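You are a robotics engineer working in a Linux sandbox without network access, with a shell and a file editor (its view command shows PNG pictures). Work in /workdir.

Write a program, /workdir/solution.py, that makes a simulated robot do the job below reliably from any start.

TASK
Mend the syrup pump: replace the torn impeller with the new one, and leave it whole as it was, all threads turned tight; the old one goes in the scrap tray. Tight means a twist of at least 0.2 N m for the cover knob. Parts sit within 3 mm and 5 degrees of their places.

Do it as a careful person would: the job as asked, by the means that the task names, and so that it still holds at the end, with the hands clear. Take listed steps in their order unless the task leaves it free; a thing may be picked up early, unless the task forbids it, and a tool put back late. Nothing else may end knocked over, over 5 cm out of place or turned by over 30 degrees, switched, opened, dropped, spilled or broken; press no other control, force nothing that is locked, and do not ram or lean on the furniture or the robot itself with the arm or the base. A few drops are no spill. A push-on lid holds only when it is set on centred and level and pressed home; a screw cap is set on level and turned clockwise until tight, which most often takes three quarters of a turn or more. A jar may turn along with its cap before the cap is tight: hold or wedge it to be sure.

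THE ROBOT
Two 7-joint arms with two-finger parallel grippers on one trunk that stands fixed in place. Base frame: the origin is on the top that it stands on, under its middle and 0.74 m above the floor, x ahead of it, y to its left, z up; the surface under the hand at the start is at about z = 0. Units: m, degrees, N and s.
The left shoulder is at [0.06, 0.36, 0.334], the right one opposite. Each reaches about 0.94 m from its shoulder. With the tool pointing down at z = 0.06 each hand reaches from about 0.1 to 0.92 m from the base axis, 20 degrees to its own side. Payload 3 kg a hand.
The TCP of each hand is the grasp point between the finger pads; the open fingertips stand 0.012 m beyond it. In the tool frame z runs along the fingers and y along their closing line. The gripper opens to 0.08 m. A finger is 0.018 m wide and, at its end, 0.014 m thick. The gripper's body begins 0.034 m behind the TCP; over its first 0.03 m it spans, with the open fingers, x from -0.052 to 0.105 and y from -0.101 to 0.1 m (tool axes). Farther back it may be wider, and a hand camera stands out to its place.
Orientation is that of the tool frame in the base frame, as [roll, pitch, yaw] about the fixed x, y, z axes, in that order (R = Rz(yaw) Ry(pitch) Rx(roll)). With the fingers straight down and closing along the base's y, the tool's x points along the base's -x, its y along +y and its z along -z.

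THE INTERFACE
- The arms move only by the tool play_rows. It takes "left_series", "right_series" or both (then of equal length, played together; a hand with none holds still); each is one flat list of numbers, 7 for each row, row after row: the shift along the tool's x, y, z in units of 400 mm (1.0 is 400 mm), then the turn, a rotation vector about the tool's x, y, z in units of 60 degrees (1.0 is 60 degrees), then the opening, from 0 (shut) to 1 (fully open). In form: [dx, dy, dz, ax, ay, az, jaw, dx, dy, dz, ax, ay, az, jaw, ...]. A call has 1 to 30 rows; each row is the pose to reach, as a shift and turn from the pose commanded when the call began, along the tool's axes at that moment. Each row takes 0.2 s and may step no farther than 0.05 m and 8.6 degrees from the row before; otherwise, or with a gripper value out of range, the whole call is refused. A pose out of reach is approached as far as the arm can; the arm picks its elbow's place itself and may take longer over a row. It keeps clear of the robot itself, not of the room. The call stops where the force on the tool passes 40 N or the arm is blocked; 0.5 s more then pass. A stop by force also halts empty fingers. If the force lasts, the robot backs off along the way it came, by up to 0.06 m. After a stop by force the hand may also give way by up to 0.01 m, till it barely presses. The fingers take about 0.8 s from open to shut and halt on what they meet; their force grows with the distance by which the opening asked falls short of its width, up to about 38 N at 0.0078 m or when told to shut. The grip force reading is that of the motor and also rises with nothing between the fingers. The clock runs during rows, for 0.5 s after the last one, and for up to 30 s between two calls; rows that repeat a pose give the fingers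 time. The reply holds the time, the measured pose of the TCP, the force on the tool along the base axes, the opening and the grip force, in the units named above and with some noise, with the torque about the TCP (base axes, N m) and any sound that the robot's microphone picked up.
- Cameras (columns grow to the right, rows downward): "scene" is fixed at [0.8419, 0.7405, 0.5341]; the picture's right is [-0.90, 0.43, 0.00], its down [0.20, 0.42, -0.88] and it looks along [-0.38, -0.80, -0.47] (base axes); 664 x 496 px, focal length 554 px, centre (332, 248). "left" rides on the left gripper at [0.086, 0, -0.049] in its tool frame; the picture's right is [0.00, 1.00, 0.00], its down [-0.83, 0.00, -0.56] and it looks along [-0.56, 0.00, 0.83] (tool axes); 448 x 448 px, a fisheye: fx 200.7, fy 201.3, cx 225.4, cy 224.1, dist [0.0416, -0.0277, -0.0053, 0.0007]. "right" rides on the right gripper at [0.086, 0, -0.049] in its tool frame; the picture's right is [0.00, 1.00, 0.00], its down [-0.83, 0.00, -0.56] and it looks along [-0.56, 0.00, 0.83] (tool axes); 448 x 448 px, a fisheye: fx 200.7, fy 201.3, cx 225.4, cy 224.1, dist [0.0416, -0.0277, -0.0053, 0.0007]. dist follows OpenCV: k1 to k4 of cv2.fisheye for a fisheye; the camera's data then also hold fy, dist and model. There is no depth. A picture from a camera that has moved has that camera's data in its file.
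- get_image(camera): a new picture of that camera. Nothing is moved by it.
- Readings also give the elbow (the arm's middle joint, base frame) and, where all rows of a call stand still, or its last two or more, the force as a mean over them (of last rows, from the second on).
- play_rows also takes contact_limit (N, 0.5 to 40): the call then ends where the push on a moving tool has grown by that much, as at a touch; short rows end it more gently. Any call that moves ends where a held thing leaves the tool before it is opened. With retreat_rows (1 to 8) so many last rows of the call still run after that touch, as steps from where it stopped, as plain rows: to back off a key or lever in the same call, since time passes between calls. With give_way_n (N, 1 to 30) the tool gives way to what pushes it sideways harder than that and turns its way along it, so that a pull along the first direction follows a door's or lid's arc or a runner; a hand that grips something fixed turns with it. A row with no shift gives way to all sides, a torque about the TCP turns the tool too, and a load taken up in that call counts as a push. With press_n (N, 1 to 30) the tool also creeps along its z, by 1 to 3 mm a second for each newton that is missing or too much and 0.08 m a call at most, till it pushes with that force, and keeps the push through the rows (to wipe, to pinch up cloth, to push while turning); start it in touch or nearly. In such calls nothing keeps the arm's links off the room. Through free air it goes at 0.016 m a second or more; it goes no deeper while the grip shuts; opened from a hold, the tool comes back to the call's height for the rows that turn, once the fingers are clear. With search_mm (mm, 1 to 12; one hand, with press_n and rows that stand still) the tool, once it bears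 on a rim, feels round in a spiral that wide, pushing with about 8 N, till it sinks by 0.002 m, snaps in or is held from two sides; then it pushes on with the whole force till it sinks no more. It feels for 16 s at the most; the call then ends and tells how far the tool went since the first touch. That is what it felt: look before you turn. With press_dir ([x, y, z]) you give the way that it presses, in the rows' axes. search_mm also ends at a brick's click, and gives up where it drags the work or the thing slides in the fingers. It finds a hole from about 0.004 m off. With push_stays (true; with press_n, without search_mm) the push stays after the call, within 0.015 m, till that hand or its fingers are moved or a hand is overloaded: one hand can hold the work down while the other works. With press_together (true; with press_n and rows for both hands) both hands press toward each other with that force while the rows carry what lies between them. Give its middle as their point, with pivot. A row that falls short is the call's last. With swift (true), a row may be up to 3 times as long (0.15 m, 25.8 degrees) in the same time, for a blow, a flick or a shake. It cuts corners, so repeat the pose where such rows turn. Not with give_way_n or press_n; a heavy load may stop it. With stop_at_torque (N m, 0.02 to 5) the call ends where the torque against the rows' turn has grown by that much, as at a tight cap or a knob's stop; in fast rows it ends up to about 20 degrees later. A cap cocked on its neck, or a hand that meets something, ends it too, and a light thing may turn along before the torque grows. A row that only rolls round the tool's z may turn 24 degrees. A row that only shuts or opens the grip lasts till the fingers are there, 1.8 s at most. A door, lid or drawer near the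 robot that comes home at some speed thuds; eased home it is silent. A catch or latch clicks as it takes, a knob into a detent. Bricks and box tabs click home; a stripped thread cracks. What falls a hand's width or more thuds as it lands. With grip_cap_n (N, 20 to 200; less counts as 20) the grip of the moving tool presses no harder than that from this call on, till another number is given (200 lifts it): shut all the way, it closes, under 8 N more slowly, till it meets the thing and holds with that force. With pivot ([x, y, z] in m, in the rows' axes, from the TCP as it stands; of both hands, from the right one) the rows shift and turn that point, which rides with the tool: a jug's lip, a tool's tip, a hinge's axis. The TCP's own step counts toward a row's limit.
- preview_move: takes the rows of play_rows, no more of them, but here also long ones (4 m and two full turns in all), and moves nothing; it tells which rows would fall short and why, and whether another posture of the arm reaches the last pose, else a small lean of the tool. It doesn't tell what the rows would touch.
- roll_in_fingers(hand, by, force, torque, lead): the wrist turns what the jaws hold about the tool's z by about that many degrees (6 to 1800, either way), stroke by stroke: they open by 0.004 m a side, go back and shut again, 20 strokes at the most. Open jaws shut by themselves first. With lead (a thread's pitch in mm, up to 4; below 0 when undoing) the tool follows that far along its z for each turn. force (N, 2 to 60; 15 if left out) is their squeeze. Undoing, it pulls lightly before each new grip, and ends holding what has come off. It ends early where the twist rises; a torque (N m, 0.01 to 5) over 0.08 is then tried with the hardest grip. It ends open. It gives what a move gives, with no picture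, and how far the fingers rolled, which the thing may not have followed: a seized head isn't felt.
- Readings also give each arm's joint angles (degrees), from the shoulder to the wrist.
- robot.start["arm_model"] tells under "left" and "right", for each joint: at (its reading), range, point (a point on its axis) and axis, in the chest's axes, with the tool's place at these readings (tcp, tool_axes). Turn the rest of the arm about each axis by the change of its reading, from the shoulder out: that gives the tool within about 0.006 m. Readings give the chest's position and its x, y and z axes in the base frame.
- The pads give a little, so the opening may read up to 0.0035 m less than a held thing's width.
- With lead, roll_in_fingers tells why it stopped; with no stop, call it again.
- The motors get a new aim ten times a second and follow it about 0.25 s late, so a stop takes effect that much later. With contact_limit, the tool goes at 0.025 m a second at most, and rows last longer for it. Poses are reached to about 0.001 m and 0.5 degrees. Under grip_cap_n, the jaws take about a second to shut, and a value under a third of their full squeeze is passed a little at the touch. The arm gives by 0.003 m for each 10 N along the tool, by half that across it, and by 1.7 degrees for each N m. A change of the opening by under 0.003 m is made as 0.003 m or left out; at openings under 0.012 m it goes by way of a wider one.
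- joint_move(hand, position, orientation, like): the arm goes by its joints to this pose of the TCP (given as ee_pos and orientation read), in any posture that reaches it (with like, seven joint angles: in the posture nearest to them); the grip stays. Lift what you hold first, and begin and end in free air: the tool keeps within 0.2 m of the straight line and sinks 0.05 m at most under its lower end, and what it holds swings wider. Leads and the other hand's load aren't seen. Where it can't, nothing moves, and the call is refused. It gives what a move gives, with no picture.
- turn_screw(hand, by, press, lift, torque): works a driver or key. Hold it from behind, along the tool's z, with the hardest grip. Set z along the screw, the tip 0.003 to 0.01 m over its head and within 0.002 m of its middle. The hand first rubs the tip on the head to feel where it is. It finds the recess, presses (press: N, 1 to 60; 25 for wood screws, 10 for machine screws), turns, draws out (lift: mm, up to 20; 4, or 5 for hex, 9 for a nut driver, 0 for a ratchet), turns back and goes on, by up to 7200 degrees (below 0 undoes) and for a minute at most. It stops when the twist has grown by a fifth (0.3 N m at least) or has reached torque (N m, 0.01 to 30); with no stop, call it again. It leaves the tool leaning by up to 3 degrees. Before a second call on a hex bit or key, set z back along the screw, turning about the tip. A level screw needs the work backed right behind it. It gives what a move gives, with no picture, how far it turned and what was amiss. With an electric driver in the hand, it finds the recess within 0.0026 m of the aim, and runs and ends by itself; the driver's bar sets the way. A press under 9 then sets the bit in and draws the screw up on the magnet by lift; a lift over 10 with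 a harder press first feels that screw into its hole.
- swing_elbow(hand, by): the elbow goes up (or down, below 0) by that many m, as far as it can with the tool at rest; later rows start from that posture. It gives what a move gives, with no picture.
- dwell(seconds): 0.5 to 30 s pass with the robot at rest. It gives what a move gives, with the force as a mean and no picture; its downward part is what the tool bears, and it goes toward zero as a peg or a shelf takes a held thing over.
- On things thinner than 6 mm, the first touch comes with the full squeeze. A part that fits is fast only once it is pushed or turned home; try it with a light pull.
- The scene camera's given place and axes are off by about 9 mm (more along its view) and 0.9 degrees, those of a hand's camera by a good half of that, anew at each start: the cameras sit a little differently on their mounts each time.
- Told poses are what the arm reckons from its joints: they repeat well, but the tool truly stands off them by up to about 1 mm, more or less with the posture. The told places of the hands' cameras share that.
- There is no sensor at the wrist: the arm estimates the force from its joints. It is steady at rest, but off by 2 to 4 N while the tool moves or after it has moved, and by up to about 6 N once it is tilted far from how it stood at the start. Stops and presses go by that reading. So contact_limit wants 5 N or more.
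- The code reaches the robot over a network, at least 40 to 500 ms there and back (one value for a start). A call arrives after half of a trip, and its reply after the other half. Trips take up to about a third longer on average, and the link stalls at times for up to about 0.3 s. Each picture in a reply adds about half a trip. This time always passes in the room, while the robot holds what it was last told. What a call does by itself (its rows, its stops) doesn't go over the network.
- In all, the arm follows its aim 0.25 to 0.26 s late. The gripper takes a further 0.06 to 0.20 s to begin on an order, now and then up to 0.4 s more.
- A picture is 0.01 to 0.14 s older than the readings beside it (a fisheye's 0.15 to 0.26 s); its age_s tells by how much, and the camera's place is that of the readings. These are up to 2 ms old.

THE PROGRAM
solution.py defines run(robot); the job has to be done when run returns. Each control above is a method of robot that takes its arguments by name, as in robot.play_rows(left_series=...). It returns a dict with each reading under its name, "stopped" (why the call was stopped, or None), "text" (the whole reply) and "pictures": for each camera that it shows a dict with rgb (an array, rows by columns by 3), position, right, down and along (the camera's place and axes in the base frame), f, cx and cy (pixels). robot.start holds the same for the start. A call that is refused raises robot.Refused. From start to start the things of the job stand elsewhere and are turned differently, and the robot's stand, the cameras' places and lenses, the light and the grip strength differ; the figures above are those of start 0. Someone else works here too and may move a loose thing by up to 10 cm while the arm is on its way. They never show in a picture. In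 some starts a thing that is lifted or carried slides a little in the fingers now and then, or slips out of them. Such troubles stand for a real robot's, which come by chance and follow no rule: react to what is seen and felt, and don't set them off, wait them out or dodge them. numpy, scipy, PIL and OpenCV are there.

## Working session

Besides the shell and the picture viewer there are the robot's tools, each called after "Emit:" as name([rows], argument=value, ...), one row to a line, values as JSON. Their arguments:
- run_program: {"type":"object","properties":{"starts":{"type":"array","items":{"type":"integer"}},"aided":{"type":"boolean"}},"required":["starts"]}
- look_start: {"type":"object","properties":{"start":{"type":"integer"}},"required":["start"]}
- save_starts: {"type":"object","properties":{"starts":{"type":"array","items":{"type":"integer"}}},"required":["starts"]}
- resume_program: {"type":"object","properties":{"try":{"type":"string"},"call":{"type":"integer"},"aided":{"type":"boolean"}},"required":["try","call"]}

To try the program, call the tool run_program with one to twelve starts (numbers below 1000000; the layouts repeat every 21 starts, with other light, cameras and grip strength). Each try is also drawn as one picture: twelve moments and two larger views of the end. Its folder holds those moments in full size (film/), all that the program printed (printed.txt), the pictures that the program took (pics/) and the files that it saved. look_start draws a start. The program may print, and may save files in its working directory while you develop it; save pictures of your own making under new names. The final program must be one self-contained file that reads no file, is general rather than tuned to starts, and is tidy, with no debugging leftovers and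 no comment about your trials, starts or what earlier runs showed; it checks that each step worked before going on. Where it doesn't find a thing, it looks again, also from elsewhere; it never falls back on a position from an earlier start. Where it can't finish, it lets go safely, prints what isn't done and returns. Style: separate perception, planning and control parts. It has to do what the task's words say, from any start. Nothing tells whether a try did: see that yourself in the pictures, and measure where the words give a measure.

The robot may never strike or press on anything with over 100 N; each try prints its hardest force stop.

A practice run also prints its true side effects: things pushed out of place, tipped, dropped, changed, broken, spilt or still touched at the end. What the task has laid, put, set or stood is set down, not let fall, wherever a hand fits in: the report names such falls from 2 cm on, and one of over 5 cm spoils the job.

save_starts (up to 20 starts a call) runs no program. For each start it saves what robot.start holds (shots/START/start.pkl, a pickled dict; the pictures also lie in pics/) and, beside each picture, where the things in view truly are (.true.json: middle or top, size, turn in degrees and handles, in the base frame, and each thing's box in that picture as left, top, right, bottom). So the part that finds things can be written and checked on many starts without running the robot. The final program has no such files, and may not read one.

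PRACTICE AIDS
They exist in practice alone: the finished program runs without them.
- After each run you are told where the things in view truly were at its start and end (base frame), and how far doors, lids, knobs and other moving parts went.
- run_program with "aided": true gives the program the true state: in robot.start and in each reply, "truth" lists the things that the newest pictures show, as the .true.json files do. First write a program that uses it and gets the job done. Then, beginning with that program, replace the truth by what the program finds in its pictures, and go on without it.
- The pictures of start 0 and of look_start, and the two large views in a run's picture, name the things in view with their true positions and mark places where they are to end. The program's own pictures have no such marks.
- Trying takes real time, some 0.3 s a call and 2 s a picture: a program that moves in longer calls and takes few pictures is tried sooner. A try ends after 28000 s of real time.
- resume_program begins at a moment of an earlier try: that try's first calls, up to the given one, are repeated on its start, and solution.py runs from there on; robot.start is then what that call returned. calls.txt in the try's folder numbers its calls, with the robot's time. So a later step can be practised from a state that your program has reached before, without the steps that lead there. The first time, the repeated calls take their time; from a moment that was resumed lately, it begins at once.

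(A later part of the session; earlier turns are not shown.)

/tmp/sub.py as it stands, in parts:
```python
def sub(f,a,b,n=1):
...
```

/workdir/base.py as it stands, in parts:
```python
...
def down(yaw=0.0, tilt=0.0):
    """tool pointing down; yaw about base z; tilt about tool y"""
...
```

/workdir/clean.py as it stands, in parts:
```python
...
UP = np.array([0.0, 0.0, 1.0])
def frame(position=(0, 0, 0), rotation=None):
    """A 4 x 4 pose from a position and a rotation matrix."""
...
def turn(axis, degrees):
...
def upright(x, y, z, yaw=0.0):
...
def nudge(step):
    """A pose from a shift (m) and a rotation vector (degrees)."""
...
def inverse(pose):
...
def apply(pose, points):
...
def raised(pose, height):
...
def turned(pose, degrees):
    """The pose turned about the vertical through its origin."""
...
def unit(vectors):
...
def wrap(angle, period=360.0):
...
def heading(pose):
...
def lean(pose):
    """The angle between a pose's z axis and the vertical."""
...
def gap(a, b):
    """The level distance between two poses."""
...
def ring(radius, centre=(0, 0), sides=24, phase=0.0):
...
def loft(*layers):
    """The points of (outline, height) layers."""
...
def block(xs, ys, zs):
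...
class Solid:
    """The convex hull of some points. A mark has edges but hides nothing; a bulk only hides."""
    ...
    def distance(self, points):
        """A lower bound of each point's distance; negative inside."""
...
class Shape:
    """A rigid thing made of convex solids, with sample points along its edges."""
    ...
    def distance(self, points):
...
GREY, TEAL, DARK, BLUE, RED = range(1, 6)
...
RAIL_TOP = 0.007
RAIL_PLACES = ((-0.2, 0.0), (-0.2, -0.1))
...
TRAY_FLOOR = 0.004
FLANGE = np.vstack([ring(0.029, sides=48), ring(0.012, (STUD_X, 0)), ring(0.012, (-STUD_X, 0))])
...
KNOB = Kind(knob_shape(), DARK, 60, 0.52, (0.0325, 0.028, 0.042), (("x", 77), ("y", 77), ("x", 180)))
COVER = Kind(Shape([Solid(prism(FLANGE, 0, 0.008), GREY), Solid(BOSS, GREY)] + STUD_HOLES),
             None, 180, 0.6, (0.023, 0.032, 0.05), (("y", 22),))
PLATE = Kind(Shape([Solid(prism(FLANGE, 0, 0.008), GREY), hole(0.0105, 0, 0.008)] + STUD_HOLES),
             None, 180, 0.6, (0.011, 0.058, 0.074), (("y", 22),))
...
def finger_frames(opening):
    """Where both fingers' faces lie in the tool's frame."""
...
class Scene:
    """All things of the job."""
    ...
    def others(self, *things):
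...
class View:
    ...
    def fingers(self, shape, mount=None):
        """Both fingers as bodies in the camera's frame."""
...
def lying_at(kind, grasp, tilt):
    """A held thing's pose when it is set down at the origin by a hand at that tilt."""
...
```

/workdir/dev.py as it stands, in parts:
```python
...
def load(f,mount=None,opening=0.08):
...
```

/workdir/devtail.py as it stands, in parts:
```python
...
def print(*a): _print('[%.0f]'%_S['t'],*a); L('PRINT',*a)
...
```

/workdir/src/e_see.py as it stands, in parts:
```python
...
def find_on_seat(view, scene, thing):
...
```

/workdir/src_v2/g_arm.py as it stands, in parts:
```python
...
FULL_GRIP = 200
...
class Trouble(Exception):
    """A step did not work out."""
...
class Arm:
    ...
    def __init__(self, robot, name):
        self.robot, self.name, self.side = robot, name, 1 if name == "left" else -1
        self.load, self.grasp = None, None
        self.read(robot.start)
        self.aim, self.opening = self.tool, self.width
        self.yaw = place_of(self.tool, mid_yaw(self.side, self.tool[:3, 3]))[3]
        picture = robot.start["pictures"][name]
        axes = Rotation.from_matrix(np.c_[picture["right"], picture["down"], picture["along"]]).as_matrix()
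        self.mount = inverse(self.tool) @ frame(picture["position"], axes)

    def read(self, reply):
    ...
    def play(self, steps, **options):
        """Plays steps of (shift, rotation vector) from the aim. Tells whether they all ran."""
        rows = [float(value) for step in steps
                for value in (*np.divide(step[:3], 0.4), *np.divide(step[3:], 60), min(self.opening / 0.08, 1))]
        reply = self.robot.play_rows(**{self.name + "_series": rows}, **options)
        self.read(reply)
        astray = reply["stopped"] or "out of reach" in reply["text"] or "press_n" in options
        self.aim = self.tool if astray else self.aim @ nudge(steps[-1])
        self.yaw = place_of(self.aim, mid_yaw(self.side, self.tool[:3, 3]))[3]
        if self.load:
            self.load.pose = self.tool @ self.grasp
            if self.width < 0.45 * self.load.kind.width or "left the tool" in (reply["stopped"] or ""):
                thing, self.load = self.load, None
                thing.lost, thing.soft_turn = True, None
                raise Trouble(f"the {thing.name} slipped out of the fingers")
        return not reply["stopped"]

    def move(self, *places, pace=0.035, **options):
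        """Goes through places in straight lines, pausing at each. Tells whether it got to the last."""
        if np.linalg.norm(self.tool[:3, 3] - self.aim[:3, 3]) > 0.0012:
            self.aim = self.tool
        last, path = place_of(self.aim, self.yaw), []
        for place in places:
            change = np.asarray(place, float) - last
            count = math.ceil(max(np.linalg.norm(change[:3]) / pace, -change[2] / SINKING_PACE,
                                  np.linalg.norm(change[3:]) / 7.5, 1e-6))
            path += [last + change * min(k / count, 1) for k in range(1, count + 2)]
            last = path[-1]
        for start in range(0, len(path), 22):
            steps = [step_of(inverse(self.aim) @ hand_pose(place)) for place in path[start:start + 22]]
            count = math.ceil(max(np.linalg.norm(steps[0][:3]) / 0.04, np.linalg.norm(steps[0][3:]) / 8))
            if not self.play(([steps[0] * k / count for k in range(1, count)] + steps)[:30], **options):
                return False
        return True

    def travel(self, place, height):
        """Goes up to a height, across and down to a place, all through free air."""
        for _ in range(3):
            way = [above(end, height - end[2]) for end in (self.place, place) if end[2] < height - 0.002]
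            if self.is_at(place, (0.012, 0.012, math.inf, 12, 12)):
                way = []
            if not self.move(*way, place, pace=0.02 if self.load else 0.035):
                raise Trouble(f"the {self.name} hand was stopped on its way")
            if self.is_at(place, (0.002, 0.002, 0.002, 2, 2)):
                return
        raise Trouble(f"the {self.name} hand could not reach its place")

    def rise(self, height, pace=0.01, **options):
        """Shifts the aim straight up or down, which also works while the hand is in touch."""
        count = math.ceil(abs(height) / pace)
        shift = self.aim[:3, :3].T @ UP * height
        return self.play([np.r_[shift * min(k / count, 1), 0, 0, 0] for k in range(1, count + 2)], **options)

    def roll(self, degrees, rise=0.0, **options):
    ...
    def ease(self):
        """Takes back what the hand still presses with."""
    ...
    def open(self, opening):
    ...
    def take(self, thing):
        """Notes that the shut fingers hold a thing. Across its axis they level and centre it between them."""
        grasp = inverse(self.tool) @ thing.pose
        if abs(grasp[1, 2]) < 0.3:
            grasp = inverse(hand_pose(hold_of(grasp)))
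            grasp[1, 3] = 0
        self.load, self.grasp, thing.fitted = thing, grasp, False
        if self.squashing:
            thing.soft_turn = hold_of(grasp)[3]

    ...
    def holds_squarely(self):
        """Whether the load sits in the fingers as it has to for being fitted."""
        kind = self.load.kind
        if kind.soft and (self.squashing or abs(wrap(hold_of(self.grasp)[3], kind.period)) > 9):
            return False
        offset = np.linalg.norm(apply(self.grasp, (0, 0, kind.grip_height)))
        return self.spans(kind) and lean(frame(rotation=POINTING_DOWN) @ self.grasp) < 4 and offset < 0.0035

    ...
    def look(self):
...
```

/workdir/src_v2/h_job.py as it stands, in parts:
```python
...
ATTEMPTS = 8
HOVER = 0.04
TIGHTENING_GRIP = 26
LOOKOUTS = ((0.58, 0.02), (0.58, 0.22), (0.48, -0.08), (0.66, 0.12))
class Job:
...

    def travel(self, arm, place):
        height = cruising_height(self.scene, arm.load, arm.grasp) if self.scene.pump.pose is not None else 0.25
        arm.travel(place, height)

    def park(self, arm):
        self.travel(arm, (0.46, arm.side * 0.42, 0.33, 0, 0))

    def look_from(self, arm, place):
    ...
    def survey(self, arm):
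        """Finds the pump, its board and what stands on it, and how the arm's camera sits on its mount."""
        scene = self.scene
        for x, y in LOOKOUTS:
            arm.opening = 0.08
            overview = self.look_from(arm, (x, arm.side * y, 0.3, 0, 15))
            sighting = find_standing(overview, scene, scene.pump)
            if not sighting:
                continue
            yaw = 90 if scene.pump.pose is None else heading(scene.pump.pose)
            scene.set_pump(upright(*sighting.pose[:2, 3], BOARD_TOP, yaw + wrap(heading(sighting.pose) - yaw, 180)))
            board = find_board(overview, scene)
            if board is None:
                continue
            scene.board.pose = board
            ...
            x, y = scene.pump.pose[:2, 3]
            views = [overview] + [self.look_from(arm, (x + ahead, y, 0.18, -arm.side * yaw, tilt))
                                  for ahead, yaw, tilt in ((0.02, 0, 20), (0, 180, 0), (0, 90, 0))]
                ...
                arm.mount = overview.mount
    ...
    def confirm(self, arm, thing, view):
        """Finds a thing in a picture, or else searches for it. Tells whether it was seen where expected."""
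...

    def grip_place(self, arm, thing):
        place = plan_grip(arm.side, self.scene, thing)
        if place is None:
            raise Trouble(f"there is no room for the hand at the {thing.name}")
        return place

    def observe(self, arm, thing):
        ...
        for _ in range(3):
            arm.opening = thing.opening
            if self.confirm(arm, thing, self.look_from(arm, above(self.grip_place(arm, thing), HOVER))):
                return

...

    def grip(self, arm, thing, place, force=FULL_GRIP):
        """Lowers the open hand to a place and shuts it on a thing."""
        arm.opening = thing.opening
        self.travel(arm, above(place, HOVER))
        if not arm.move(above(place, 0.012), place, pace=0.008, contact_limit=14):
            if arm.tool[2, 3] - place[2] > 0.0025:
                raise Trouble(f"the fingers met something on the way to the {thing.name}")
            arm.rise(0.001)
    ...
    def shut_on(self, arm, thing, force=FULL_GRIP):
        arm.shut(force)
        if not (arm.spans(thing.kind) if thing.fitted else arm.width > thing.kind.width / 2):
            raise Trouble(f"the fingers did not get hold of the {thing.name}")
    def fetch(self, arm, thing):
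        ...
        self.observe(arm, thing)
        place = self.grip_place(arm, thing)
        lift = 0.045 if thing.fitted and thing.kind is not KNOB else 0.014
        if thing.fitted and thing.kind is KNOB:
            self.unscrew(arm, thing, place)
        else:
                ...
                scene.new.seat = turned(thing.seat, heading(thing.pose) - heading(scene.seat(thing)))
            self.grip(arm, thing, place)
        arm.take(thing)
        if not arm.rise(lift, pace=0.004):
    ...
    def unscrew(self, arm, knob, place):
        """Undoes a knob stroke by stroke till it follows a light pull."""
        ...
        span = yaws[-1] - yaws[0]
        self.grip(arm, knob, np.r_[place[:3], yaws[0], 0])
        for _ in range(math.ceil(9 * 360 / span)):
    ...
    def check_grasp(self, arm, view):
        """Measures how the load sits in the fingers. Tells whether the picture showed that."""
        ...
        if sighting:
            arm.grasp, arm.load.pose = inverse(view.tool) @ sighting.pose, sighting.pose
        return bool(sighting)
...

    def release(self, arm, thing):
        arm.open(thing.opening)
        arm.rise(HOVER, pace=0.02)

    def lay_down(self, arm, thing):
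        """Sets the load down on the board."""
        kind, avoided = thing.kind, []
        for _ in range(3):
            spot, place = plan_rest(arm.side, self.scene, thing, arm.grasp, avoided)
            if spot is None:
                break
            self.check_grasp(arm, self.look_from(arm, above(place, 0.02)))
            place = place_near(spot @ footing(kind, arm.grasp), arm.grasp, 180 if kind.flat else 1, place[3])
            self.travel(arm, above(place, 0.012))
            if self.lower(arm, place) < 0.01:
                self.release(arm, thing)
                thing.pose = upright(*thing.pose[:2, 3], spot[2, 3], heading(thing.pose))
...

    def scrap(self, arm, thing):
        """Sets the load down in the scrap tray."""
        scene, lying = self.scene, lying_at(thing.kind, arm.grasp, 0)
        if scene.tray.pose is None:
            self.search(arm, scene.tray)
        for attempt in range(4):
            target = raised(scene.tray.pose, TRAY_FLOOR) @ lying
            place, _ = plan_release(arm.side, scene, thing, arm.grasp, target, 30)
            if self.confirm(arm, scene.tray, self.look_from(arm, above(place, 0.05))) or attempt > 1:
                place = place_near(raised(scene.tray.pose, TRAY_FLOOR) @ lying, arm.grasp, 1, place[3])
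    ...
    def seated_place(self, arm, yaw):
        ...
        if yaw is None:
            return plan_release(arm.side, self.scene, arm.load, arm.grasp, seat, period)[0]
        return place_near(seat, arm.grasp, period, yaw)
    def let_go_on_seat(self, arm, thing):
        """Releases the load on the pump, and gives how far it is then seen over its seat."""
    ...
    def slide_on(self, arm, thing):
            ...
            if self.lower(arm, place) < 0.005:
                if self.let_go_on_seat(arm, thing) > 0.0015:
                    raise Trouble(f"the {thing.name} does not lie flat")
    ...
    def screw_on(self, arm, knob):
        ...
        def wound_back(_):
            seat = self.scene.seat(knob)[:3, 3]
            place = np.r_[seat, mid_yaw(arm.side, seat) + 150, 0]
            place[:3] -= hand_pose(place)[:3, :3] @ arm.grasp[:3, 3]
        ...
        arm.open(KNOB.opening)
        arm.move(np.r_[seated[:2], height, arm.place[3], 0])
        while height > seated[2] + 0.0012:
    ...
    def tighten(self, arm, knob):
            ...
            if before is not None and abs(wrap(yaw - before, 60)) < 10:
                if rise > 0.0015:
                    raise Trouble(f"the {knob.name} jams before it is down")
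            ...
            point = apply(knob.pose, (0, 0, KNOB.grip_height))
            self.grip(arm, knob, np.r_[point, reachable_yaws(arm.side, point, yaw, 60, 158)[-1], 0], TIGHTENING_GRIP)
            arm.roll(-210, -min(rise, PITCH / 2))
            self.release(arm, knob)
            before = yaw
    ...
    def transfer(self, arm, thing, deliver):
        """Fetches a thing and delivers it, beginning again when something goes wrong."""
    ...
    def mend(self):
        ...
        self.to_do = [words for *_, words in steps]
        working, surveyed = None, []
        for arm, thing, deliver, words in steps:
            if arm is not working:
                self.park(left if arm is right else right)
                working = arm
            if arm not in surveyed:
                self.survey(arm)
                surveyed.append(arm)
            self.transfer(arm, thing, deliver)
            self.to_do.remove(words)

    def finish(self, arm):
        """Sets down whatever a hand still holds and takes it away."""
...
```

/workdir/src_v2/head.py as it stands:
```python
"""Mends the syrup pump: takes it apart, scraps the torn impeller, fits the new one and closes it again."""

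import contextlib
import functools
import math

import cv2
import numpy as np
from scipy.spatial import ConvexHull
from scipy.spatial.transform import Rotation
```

```bash
cd /workdir && cat > st.py <<'P'
# stats of logged finds: python3 st.py 'GLOB'
import sys,glob,re,collections,numpy as np
G=collections.defaultdict(list)
for f in sorted(sum((glob.glob(f'runs/{g}/log.txt') for g in sys.argv[1:]),[])):
    for l in open(f):
        m=re.match(r'\s+(find_\w+) v(\d+) (.*?) (NONE|e([\d.]+) c([\d.]+) s([\d.]+) \(.*?\)(?: ERR \[(.*?)\] yaw (\S+))?)',l)
        if not m: continue
        k=(m[1],m[3].replace('left ','').replace('right ',''))
        if m[4]=='NONE': G[k].append((f[5:-8],m[2],0,*[np.nan]*4))
        else: G[k].append((f[5:-8],m[2],float(m[5])*float(m[6])*min(1,float(m[7])/.5),*(eval(m[8]) if m[8] else [np.nan]*3),float(m[9] or 'nan')))
for k,a in sorted(G.items()):
    A=np.array([r[2:] for r in a]); ok=A[:,0]>0
    if not ok.any(): print(k,'none',len(a)); continue
    B=A[ok]
    with np.errstate(all='ignore'):
        print('%-14s %-14s n%3d none%3d score %.2f %.2f xy %.1f %.1f z %.1f %.1f %.1f %.1f yaw %.1f %.1f'%(*k,len(a),(~ok).sum(),*np.percentile(B[:,0],[0,10]),*np.nanpercentile(np.abs(B[:,1:3]).max(1),[95,100]),*np.nanpercentile(B[:,3],[0,5,95,100]),*np.nanpercentile(np.abs(B[:,4]),[95,100])))
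P
python3 st.py '018_*' '016_*' 2>/dev/null | grep -v "find_lost\|standing"; grep -h "find_on_seat.*knob" runs/018_*/log.txt | awk '/NONE/ || $(NF-3)>5 || $(NF-3)<-5' | cut -c1-150; grep -c "find_on_seat.*knob NONE" runs/018_*/log.txt | grep -v :0
```

```text
find_in_hand   cover          n 67 none  1 score 0.55 0.66 xy 224.2 224.6 z -1.0 -0.2 27.5 28.8 yaw 25.4 25.5
find_in_hand   knob           n 68 none  8 score 0.55 0.63 xy 1.7 4.2 z -1.6 -0.5 1.0 1.4 yaw 18.4 29.0
find_in_hand   new impeller   n 25 none  3 score 0.58 0.63 xy 1.3 1.4 z -1.7 -1.6 0.2 0.2 yaw 1.8 3.7
find_in_hand   wear plate     n 33 none  0 score 0.51 0.78 xy 1.0 1.3 z -1.9 -0.5 0.8 0.9 yaw 0.6 0.8
find_near      cover          n 34 none  3 score 0.61 0.69 xy 58.6 92.0 z -0.5 -0.2 17.3 66.8 yaw 1.2 6.6
find_near      knob           n 95 none 33 score 0.54 0.62 xy 1.3 3.5 z -3.5 -1.5 0.4 0.4 yaw 13.5 27.4
find_near      new impeller   n 32 none  0 score 0.74 0.82 xy 1.0 1.4 z -0.9 -0.5 0.2 0.3 yaw 0.9 29.7
find_near      pump           n271 none  0 score 0.70 0.76 xy 1.4 1.8 z -0.9 -0.4 0.3 0.7 yaw 0.7 1.0
find_near      scrap tray     n 16 none  0 score 0.58 0.59 xy 2.0 2.1 z -0.9 -0.5 0.2 0.3 yaw 0.5 1.0
find_near      torn impeller  n  6 none  3 score 0.63 0.65 xy 1.3 1.4 z -2.0 -1.8 0.0 0.1 yaw 26.7 29.6
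find_near      wear plate     n 27 none  3 score 0.79 0.87 xy 1.2 1.4 z -0.7 -0.4 0.4 0.7 yaw 0.6 1.1
find_on_seat   cover          n 34 none  0 score 0.80 0.84 xy 1.0 1.4 z -0.3 -0.1 0.8 0.9 yaw 0.5 0.9
find_on_seat   knob           n 96 none  0 score 0.54 0.71 xy 1.1 1.7 z -0.8 -0.3 0.9 1.0 yaw 2.7 10.1
find_on_seat   new impeller   n 17 none  0 score 0.70 0.72 xy 0.7 0.9 z -1.0 -0.7 0.6 0.7 yaw 0.9 1.3
find_on_seat   torn impeller  n 19 none  0 score 0.48 0.53 xy 1.8 2.0 z -1.2 -0.8 0.6 0.6 yaw 1.1 3.4
find_on_seat   wear plate     n 37 none  0 score 0.82 0.87 xy 0.9 1.4 z -0.3 0.1 1.3 1.7 yaw 0.4 0.9
     find_on_seat v060 right knob e0.54 c1.00 s1.00 (525.5 -23.6 108.6 y124.9 l0.0) ERR [1.5, 1.4, 0.6] yaw -10.1 truetilt 0 0.4s
```

```bash
cd /workdir && cat > src/f_plan.py <<'P'
# ---------------------------------------------------------------------------
# Planning. A place of a hand is (x, y, z, yaw, tilt, roll). At yaw 0 its camera
# is on the robot's side, a positive tilt about the jaws' closing line lifts the
# camera, and a roll slants that line.
# ---------------------------------------------------------------------------

FINGERTIP = 0.012
HOVER = 0.04
JAW_PLAY = 0.016
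REACH = 0.74
SEARCH_HEIGHT = 0.23
MEETING_POINT = (0.52, 0.0, 0.32)
POINTING_DOWN = np.diag([-1.0, 1.0, -1.0])
PALM = Shape([Solid(block((-0.03, 0.03), (-0.103, 0.103), (-0.034, -0.11)), GREY, "bulk"),
              Solid(block((-0.054, 0.107), (-0.028, 0.028), (-0.034, -0.09)), GREY, "bulk"),
              Solid(loft((ring(0.055, sides=12), -0.11), (ring(0.08, sides=12), -0.25)), GREY, "bulk")])
JAW = Shape([Solid(np.vstack([block((-0.01, 0.01), (0, 0.015), (FINGERTIP, -0.007)),
                              block((-0.011, 0.011), (0, 0.028), (-0.024, -0.034))]), GREY, "bulk")])

Grip = collections.namedtuple("Grip", "place opening")


def make_place(point, yaw, tilt=0.0, roll=0.0):
    return np.r_[point, yaw, tilt, roll]


def hand_pose(place):
    return frame(place[:3], turn("ZXY", (place[3], place[5], 180 + place[4])))


def place_of(pose, near_yaw):
    x, y, z = pose[:3, 1]
    yaw = near_yaw + wrap(math.degrees(math.atan2(-x, y)) - near_yaw)
    roll = math.degrees(math.atan2(z, math.hypot(x, y)))
    along = turn("ZXY", (yaw, roll, 180)).T @ pose[:3, 2]
    return make_place(pose[:3, 3], yaw, math.degrees(math.atan2(along[0], along[2])), roll)


def above(place, height):
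    return place + make_place(UP * height, 0)


def behind(place, distance):
    return place - make_place(hand_pose(place)[:3, 2] * distance, 0)


def hold_of(grasp):
    """The hand's place in the frame of the thing that it holds."""
    return place_of(inverse(grasp), 0)


def clamped(grasp):
    """A grasp with the thing's axis square to the closing line, where the jaws force it to be."""
    hold = hold_of(grasp)
    return inverse(hand_pose(make_place(hold[:3], *hold[3:5]))) if abs(hold[5]) < 17 else grasp


def slant(grasp):
    """How far a held thing leans when the hand points straight down."""
    return lean(frame(rotation=POINTING_DOWN) @ grasp)


def outward(side, point):
    """The level line from an arm's shoulder to a point."""
    return np.array([point[0] - 0.06, point[1] - side * 0.36, 0])


def mid_yaw(side, point):
    """The yaw at which an arm's wrist is in the middle of its range."""
    x, y, _ = outward(side, point)
    return math.degrees(math.atan2(y, x)) - side * 45


def reachable_yaws(side, point, yaw, period, margin=150):
    middle = mid_yaw(side, point)
    return np.arange(yaw + period * math.ceil((middle - margin - yaw) / period), middle + margin, period)


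def strain(side, place):
    """How far a place takes the wrist from its ease. Fingers that point back at the shoulder bend it most."""
    backward = max(0, -hand_pose(place)[:3, 2] @ unit(outward(side, place)))
    return 0.1 * abs(place[3] - mid_yaw(side, place)) + math.hypot(*place[4:]) + 40 * backward


class Surroundings:
    """What a hand has to keep clear of: the things, the board and the leaflet that leans back behind it."""

    def __init__(self, scene, *skipped):
        self.points = np.vstack([apply(t.pose, t.kind.shape.skin) for t in scene.others(scene.board, *skipped)])
        self.floor = scene.board.pose[2, 3]
        self.back = scene.board.pose[:3, 1] * -np.sign(scene.board.pose[0, 1])
        self.edge = scene.board.pose[:3, 3] @ self.back + 0.18

    def room(self, place, opening):
        """The least distance of the hand from anything, at a place and on the way to it and from it."""
        tool = hand_pose(place)
        near = self.points[np.linalg.norm(self.points[:, :2] - place[:2], axis=1) < 0.25]
        shifts = (0 * UP, 0.025 * UP, -0.5 * HOVER * tool[:3, 2], -HOVER * tool[:3, 2])
        local = np.vstack([apply(inverse(tool), near - shift) for shift in shifts] + [UP])
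        corners = apply(tool, PALM.corners)
        return min(PALM.distance(local).min(),
                   *(JAW.distance(apply(inverse(f), local)).min() for f in finger_frames(opening)),
                   2 * (corners[:, 2].min() - self.floor),
                   0.87 * (self.edge + 0.53 * corners[:, 2] - corners @ self.back).min())

    def clearing(self, pose):
        """How far a spot lies from the leaflet and from all that is higher than the rails."""
        points = self.points[self.points[:, 2] > self.floor + RAIL_TOP + 0.0005]
        return min(np.linalg.norm(points[:, :2] - pose[:2, 3], axis=1).min(), self.edge - pose[:3, 3] @ self.back)

    def roomiest(self, side, grips):
        """Of some grips, the one with enough room that strains the wrist least, and its room."""
        rooms = [self.room(*grip) for grip in grips]
        best = int(np.argmax([min(room, 0.015) * 1e4 - strain(side, grip.place) for grip, room in zip(grips, rooms)]))
        return grips[best], rooms[best]

    def best_for_righting(self, side, thing, grips):
        """Of the grips with room, the one from which the hand can stand a thing most upright."""
        def cost(grip):
            return 10 * lean(footing(thing.kind, inverse(hand_pose(grip.place)) @ thing.pose)) + strain(side, grip.place)

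        return min((grip for grip in grips if self.room(*grip) > 0.003), key=cost, default=None)


def footing(kind, grasp):
    """A held thing's pose when it is set down at the origin, as upright as the ground leaves the hand room for."""
    held = POINTING_DOWN @ grasp[:3, :3]
    axis = unit(np.cross(held[:, 2], UP))
    for angle in np.linspace(slant(grasp), 0, 40):
        pose = kind.lying(nudge(np.r_[0, 0, 0, axis * angle])[:3, :3] @ held)
        if apply(pose @ inverse(grasp), PALM.corners)[:, 2].min() > 0.007:
            break
    return turned(pose, -heading(pose))


def axial_grips(scene, thing, height, yaws, tilts, lift):
    """Grips with level jaws at a height along a thing's axis, or as low as the fingertips can go."""
    x, y, z = apply(thing.pose, (0, 0, height))
    floor = min(scene.board.pose[2, 3], apply(thing.pose, thing.kind.shape.corners)[:, 2].min())
    grips = []
    for tilt in tilts:
        tip, corner = FINGERTIP * math.cos(math.radians(tilt)), 0.009 * abs(math.sin(math.radians(tilt)))
        level = max(z + corner / 2, floor + tip + corner + 0.0005) + lift
        grips += [Grip(make_place((x, y, level), yaw, tilt), thing.opening) for yaw in yaws]
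    return grips


def square_grip(side, scene, thing, around, lift):
    """The grip from straight above, with the jaws on two faces that do not squash."""
    kind, facing = thing.kind, heading(thing.pose)
    yaws = reachable_yaws(side, thing.pose[:3, 3], facing, kind.period)
    if thing.soft_turn is not None:
        yaws = yaws[abs(wrap(yaws - facing - thing.soft_turn, 180)) > 30]
    grip, room = around.roomiest(side, axial_grips(scene, thing, kind.grip_height, yaws, [0], lift))
    return grip if room > 0.004 or thing.fitted else None


def righting_grip(side, scene, thing, around, lift):
    """A grip across a toppled thing's axis, from which the hand can stand it up again."""
    x, y, _ = thing.pose[:3, 2]
    yaws = reachable_yaws(side, thing.pose[:3, 3], math.degrees(math.atan2(y, x)), 180, 125)
    height = thing.kind.grip_height - 0.003 * (not thing.kind.flat)
    return around.best_for_righting(side, thing, axial_grips(scene, thing, height, yaws, range(-24, 45, 4), lift))


def flange_grip(side, scene, thing, around, lift):
    """A grip on a flat part's flange: across its width from either face, or pinching its rim."""
    holds = [Grip(behind(make_place((0, 0, 0.004), yaw, face + tilt), 0.007 + lift / 3), PLATE.opening)
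             for yaw in (0, 180) for face in (0, 180) for tilt in range(-20, 21, 10)]
    for yaw in range(0, 360, 15):
        rim = FLANGE[np.argmax(FLANGE @ turn("z", yaw)[:2, 0])]
        holds += [Grip(behind(make_place((*rim, 0.004), yaw, 90, roll), 0.002 + lift / 3), 0.028) for roll in (-90, 90)]
    middle, grips = mid_yaw(side, thing.pose[:3, 3]), []
    for hold, opening in holds:
        tool = thing.pose @ hand_pose(hold)
        place = place_of(tool, middle)
        lowest = min(apply(tool @ f, JAW.corners)[:, 2].min() for f in finger_frames(opening))
        if abs(place[3] - middle) < 125 and math.hypot(*place[4:]) < 55 and lowest > around.floor:
            grips.append(Grip(place, opening))
    return around.best_for_righting(side, thing, grips)


def any_grip(side, scene, thing, around, lift):
    """A grip that will do to bring a thing into the open."""
    kind = thing.kind
    heights = (0.026, 0.012) if thing.toppled and not kind.flat else (kind.grip_height,)
    yaws = reachable_yaws(side, thing.pose[:3, 3], heading(thing.pose), 180 if kind is PLATE else 15, 140)
    grips = [grip for height in heights for grip in axial_grips(scene, thing, height, yaws, range(-20, 41, 10), lift)]
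    grip, room = around.roomiest(side, grips)
    return grip if room > 0 else None


def plan_grip(side, scene, thing):
    """How the hand takes a thing: in the best way that has room, if need be less deeply."""
    if not thing.toppled:
        ways = (square_grip, any_grip)
    elif not thing.kind.flat:
        ways = (righting_grip, any_grip)
    elif thing.kind is COVER and lean(thing.pose) < 100:
        ways = (righting_grip, flange_grip, any_grip)
    else:
        ways = (flange_grip,)
    around = Surroundings(scene, thing)
    return next(filter(None, (way(side, scene, thing, around, lift) for way in ways for lift in (0, 0.0035, 0.007))), None)


def plan_handover(side, thing):
    """The grip from its top by which a hand takes a thing that is held out to it."""
    point, yaw = UP * (thing.kind.grip_height + 0.002), -90 * side
    places = [place_of(thing.pose @ hand_pose(make_place(point, spin)), yaw) for spin in (0, 180)]
    return Grip(min(places, key=lambda place: abs(place[3] - yaw)), thing.opening)


def place_near(target, grasp, period, yaw):
    """The hand's place with a held thing at a target, which is turned by whole periods to suit a yaw."""
    change = yaw - place_of(target @ inverse(grasp), yaw)[3]
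    return place_of(turned(target, change - wrap(change, period)) @ inverse(grasp), yaw)


def plan_release(arm, around, target, period):
    """The best of those places, and its room."""
    first = place_of(target @ inverse(arm.grasp), 0)
    yaws = reachable_yaws(arm.side, first, first[3], period, 150 if math.hypot(*first[4:]) < 10 else 135)
    grips = [Grip(place_near(target, arm.grasp, period, yaw), arm.width + JAW_PLAY) for yaw in yaws]
    grip, room = around.roomiest(arm.side, grips)
    return grip.place, room


def plan_rest(arm, scene, avoided):
    """A spot to lay the load down, and the hand's place there.

    Flat parts go on the rails, small ones near the pump, and what is held askew where there is most room.
    """
    kind, board, around = arm.load.kind, scene.board.pose, Surroundings(scene, arm.load)
    rails = [scene.rails.pose @ upright(x, y, RAIL_TOP) for x, y in RAIL_PLACES]
    wish = rails[0][:2, 3] if kind.flat else scene.pump.pose[:2, 3] + (-0.07, arm.side * 0.15)
    spots = [board @ upright(x, y, 0) for x in np.arange(-0.3, 0.301, 0.02) for y in np.arange(-0.12, 0.121, 0.02)]
    spots = [spot for spot in spots if min(gap(spot, r) for r in rails) > 0.07 + kind.radius]
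    spots.sort(key=lambda spot: np.linalg.norm(spot[:2, 3] - wish))
    on_rails = kind.flat and slant(arm.grasp) < 20
    if on_rails:
        spots = (rails[::-1] if kind is COVER else rails) + spots
    elif slant(arm.grasp) >= 20:
        spots.sort(key=lambda spot: (arm.side * (spot - board)[1, 3] < 0, -min(around.clearing(spot), 0.14)))
    lying = footing(kind, arm.grasp)
    for spot in spots:
        if (np.linalg.norm(outward(arm.side, spot[:3, 3])) < REACH and all(gap(spot, a) > 0.04 for a in avoided)
                and around.clearing(spot) > max(kind.radius + 0.008, 0.04)):
            place, room = plan_release(arm, around, spot @ lying, 180 if on_rails else 30)
            if room > 0.01:
                return spot, place
    return None, None


def plan_search(side, scene, last):
    """Parts of the board to search, beginning around a last known pose, each with three places to look from."""
    areas = [scene.board.pose @ upright(x, y, 0) for x in (-0.3, -0.1, 0.1, 0.3) for y in (-0.09, 0.09)]
    for area in [last] + sorted(areas, key=lambda area: gap(area, last)):
        x, y = area[:2, 3]
        point = (np.clip(x, 0.42, 0.66), side * np.clip(side * y, -0.12, 0.42), SEARCH_HEIGHT)
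        yield x, y, [make_place(point, mid_yaw(side, point) + offset) for offset in (-110, 0, 110)]


def cruising_height(scene, load, grasp):
    """How high the hand has to travel for itself and its load to clear everything."""
    top = max(apply(t.pose, t.kind.shape.corners)[:, 2].max() for t in scene.others(load))
    hang = apply(grasp, load.kind.shape.corners)[:, 2].max() if load else 0
    return top + max(hang, FINGERTIP) + 0.014
P
python3 - <<'P'
exec(open('/tmp/sub.py').read())
sub('head.py','import contextlib\n','import collections\nimport contextlib\n')
g='g_arm.py'
sub(g,'self.load, self.grasp = None, None','self.load, self.grasp, self.held_width = None, None, 0.0')
sub(g,'0.45 * self.load.kind.width','0.45 * self.held_width')
sub(g,'change = np.asarray(place, float) - last','change = place - last')
sub(g,'(0.012, 0.012, math.inf, 12, 12)','(0.012, 0.012, math.inf, 12, 12, 12)')
sub(g,'(0.002, 0.002, 0.002, 2, 2)','(0.002, 0.002, 0.002, 2, 2, 2)')
sub(g,'''    def rise(self, height, pace=0.01, **options):
        """Shifts the aim straight up or down, which also works while the hand is in touch."""
        count = math.ceil(abs(height) / pace)
        shift = self.aim[:3, :3].T @ UP * height
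        return self.play([np.r_[shift * min(k / count, 1), 0, 0, 0] for k in range(1, count + 2)], **options)
''','''    def shift(self, shift, pace, **options):
        """Shifts the aim along the tool's axes, which also works while the hand is in touch."""
        count = math.ceil(np.linalg.norm(shift) / pace)
        return self.play([np.r_[shift * min(k / count, 1), 0, 0, 0] for k in range(1, count + 2)], **options)

    def rise(self, height, pace=0.01, **options):
        return self.shift(self.aim[:3, :3].T @ UP * height, pace, **options)

    def let_go(self):
        """Opens the jaws a little and draws them back along the fingers."""
        self.open(self.width + JAW_PLAY)
        self.shift(-HOVER * UP, 0.02)
''')
sub(g,'''        grasp = inverse(self.tool) @ thing.pose
        if abs(grasp[1, 2]) < 0.3:
            grasp = inverse(hand_pose(hold_of(grasp)))
            grasp[1, 3] = 0
        self.load, self.grasp, thing.fitted = thing, grasp, False
''','''        grasp = clamped(inverse(self.tool) @ thing.pose)
        if abs(grasp[1, 2]) < 0.01:
            grasp[1, 3] = 0
        self.load, self.grasp, self.held_width, thing.fitted = thing, grasp, self.width, False
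''')
sub(g,'lean(frame(rotation=POINTING_DOWN) @ self.grasp) < 4','slant(self.grasp) < 4')
h='h_job.py'
sub(h,'HOVER = 0.04\n','')
sub(h,'(0.46, arm.side * 0.42, 0.33, 0, 0)','make_place((0.46, arm.side * 0.42, 0.33), 0)')
sub(h,'(x, arm.side * y, 0.3, 0, 15)','make_place((x, arm.side * y, 0.3), 0, 15)')
sub(h,'(x + ahead, y, 0.18, -arm.side * yaw, tilt)','make_place((x + ahead, y, 0.18), -arm.side * yaw, tilt)')
sub(h,'''    def grip_place(self, arm, thing):
        place = plan_grip(arm.side, self.scene, thing)
        if place is None:
            raise Trouble(f"there is no room for the hand at the {thing.name}")
        return place
''','''    def grip_for(self, arm, thing):
        grip = plan_grip(arm.side, self.scene, thing)
        if grip is None:
            raise Trouble(f"there is no room for the hand at the {thing.name}")
        return grip
''')
sub(h,'''            arm.opening = thing.opening
            if self.confirm(arm, thing, self.look_from(arm, above(self.grip_place(arm, thing), HOVER))):
''','''            place, arm.opening = self.grip_for(arm, thing)
            if self.confirm(arm, thing, self.look_from(arm, behind(place, HOVER))):
''')
sub(h,'''    def grip(self, arm, thing, place, force=FULL_GRIP):
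        """Lowers the open hand to a place and shuts it on a thing."""
        arm.opening = thing.opening
        self.travel(arm, above(place, HOVER))
        if not arm.move(above(place, 0.012), place, pace=0.008, contact_limit=14):
            if arm.tool[2, 3] - place[2] > 0.0025:
''','''    def grip(self, arm, thing, grip, force=FULL_GRIP):
        """Brings the open hand to a thing and shuts it."""
        place, arm.opening = grip
        self.travel(arm, behind(place, HOVER))
        if not arm.move(behind(place, 0.012), place, pace=0.008, contact_limit=14):
            if apply(inverse(arm.tool), place[:3])[2] > 0.0025:
''')
sub(h,'arm.width > thing.kind.width / 2','arm.width > 0.005')
sub(h,'''        place = self.grip_place(arm, thing)
        lift =''','''        grip = self.grip_for(arm, thing)
        lift =''')
sub(h,'self.unscrew(arm, thing, place)','self.unscrew(arm, thing, grip.place)')
sub(h,'''            self.grip(arm, thing, place)
''','''            self.grip(arm, thing, grip)
''')
sub(h,'self.grip(arm, knob, np.r_[place[:3], yaws[0], 0])','self.grip(arm, knob, Grip(make_place(place[:3], yaws[0]), KNOB.opening))')
sub(h,'arm.grasp, arm.load.pose = inverse(view.tool) @ sighting.pose, sighting.pose','arm.grasp, arm.load.pose = clamped(inverse(view.tool) @ sighting.pose), sighting.pose')
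sub(h,'''    def release(self, arm, thing):
        arm.open(thing.opening)
        arm.rise(HOVER, pace=0.02)

''','')
sub(h,'self.release(arm, thing)','arm.let_go()',3)
sub(h,'self.release(arm, knob)','arm.let_go()')
sub(h,'''        kind, avoided = thing.kind, []
        for _ in range(3):
            spot, place = plan_rest(arm.side, self.scene, thing, arm.grasp, avoided)
''','''        kind, avoided = thing.kind, []
        if kind is COVER and lean(footing(kind, arm.grasp)) > 90:
            self.turn_over(arm, thing)
            return
        for _ in range(3):
            spot, place = plan_rest(arm, self.scene, avoided)
''')
sub(h,'180 if kind.flat else 1, place[3])','180 if arm.holds_squarely and kind.flat else 1, place[3])')
sub(h,'''    def scrap(self, arm, thing):
        """Sets the load down in the scrap tray."""
        scene, lying = self.scene, lying_at(thing.kind, arm.grasp, 0)
''','''    def turn_over(self, giver, thing):
        """Holds an upside-down load out to the other hand, which lays it down the right way up."""
        taker = self.left if giver is self.right else self.right
        try:
            self.travel(giver, make_place(MEETING_POINT, -90 * giver.side, -90))
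            self.check_grasp(giver, giver.look())
            self.grip(taker, thing, plan_handover(taker.side, thing))
            taker.take(thing)
            giver.let_go()
            self.park(giver)
            self.lay_down(taker, thing)
        finally:
            self.finish(taker)

    def scrap(self, arm, thing):
        """Sets the load down in the scrap tray."""
        scene, lying = self.scene, thing.kind.lying(POINTING_DOWN @ arm.grasp[:3, :3])
''')
sub(h,'''            target = raised(scene.tray.pose, TRAY_FLOOR) @ lying
            place, _ = plan_release(arm.side, scene, thing, arm.grasp, target, 30)
''','''            place, _ = plan_release(arm, Surroundings(scene, thing), raised(scene.tray.pose, TRAY_FLOOR) @ lying, 30)
''')
sub(h,'plan_release(arm.side, self.scene, arm.load, arm.grasp, seat, period)[0]','plan_release(arm, Surroundings(self.scene, arm.load), seat, period)[0]')
sub(h,'if self.let_go_on_seat(arm, thing) > 0.0015:','if self.let_go_on_seat(arm, thing) > 0.0025:')
sub(h,'if rise > 0.0015:','if rise > 0.002:')
sub(h,'place = np.r_[seat, mid_yaw(arm.side, seat) + 150, 0]','place = make_place(seat, mid_yaw(arm.side, seat) + 150)')
sub(h,'arm.move(np.r_[seated[:2], height, arm.place[3], 0])','arm.move(make_place((*seated[:2], height), arm.place[3]))')
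sub(h,'''            self.grip(arm, knob, np.r_[point, reachable_yaws(arm.side, point, yaw, 60, 158)[-1], 0], TIGHTENING_GRIP)
''','''            place = make_place(point, reachable_yaws(arm.side, point, yaw, 60, 158)[-1])
            self.grip(arm, knob, Grip(place, KNOB.opening), TIGHTENING_GRIP)
''')
sub(h,'''        working, surveyed = None, []
        for arm, thing, deliver, words in steps:
            if arm is not working:
                self.park(left if arm is right else right)
                working = arm
            if arm not in surveyed:
                self.survey(arm)
                surveyed.append(arm)
            self.transfer(arm, thing, deliver)
''','''        for arm in (left, right):
            self.park(self.other(arm))
            self.survey(arm)
        working = right
        for arm, thing, deliver, words in steps:
            if arm is not working:
                self.park(working)
                working = arm
            self.transfer(arm, thing, deliver)
''')
sub(h,'taker = self.left if giver is self.right else self.right','taker = self.other(giver)')
sub(h,'''    def travel(self, arm, place):''','''    def other(self, arm):
        return self.left if arm is self.right else self.right

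    def travel(self, arm, place):''')
P
./build.sh; awk 'length>120' clean.py
cat > /tmp/f5.py <<'P'
exec(open('/workdir/dv.py').read())
import types
exec(open('/tmp/f2.py').read().split('\n')[3])
for run,n,name in C:
    sc=Scene(); d=pickle.load(open(f'/tmp/case_{run}_{n}.pkl','rb'))
    for t in sc.things: t.pose,t.fitted=d[t.name]
    th=[t for t in sc.things if t.name==name][0]; side=1 if 'imp' in name else -1
    t0=time.process_time(); G=plan_grip(side,sc,th); d2=time.process_time()-t0
    S=[1e3,1e3,1e3,1,1,1]
    out=f'{run} {name} lean {lean(th.pose):.0f} grip {None if G is None else ((G.place*S).round(0),G.opening)} {d2:.1f}s'
    if G is not None:
        g=inverse(hand_pose(G.place))@th.pose; t0=time.process_time()
        spot,pl=plan_rest(types.SimpleNamespace(load=th,grasp=g,side=side,width=G.opening-.02),sc,[])
        out+=f' footing {lean(footing(th.kind,g)):.0f} rest {None if pl is None else (pl*S).round(0)} {time.process_time()-t0:.1f}s'
    print(out)
P
python3 /tmp/f5.py
```

```text
            return 10 * lean(footing(thing.kind, inverse(hand_pose(grip.place)) @ thing.pose)) + strain(side, grip.place)
    return next(filter(None, (way(side, scene, thing, around, lift) for way in ways for lift in (0, 0.0035, 0.007))), None)
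            place = place_near(spot @ footing(kind, arm.grasp), arm.grasp, 180 if arm.holds_squarely and kind.flat else 1, place[3])
016_start11 cover lean 178 grip (array([ 576., -108.,   36.,  115.,  -20.,   -1.]), 0.074) 0.2s footing 78 rest [ 406. -320.   67.  -60.   82.   -0.] 0.1s
016_start4 cover lean 65 grip (array([603., -73.,  44., 168., -20.,   0.]), 0.056) 0.5s footing 0 rest [ 454. -278.   32.   76.   45.    0.] 0.1s
016_start10 wear plate lean 90 grip (array([620., -74.,  56.,   1.,  47.,  -0.]), 0.028) 0.2s footing 39 rest [ 435. -321.   78.  187.    0.  -51.] 0.1s
018_start16 cover lean 58 grip (array([ 610., -104.,   44.,  171.,  -12.,    0.]), 0.056) 0.5s footing 0 rest [ 455. -330.   32.   72.   46.   -0.] 0.1s
018_start19 wear plate lean 34 grip (array([ 495., -136.,   48.,   73.,  -32.,   10.]), 0.074) 0.2s footing 0 rest [ 485. -230.   27.   90.    0.   -0.] 0.0s
018_start18 cover lean 178 grip (array([623., -87.,  36., 132., -20.,  -2.]), 0.074) 0.1s footing 78 rest [656. -81.  67. -60.  82.  -0.] 0.2s
016_start19 left knob lean 0 grip (array([467., -27., 159.,  63.,   0.,   0.]), 0.042) 0.1s footing 0 rest [ 445. -150.   40.   60.    0.   -0.] 0.2s
016_start18 left knob lean 78 grip (array([430.,  18.,  21., -41.,   0.,   0.]), 0.056) 5.2s footing 30 rest [ 534. -309.   35.  -82.   48.    3.] 0.1s
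016_start15 right knob lean 180 grip (array([ 483., -179.,   27.,   90.,    0.,    0.]), 0.056) 3.0s footing 148 rest [ 521. -276.   32.  172.   28.   17.] 0.1s
016_start11 wear plate lean 4 grip (array([ 483., -184.,   31.,   90.,    0.,    0.]), 0.074) 0.0s footing 0 rest [ 485. -231.   33.   90.   -4.   -0.] 0.0s
016_start10 cover lean 6 grip (array([ 621., -148.,   37.,   90.,    0.,    0.]), 0.05) 0.0s footing 0 rest [ 636. -179.   38.   90.   -6.   -0.] 0.0s
016_start30 wear plate lean 0 grip (array([525.,  15., 127.,  90.,   0.,   0.]), 0.074) 0.0s footing 0 rest [ 535. -180.   26.   90.    0.   -0.] 0.0s
016_start15 torn impeller lean 0 grip (array([525.,  19., 125., -60.,   0.,   0.]), 0.03) 0.1s footing 0 rest [455. 159.  41. -60.   0.  -0.] 0.2s
018_start1 torn impeller lean 91 grip (array([494., 168.,  23., -31., -24.,   0.]), 0.056) 0.3s footing 10 rest [653. 185.  41. -57.  57.  -0.] 0.2s
```

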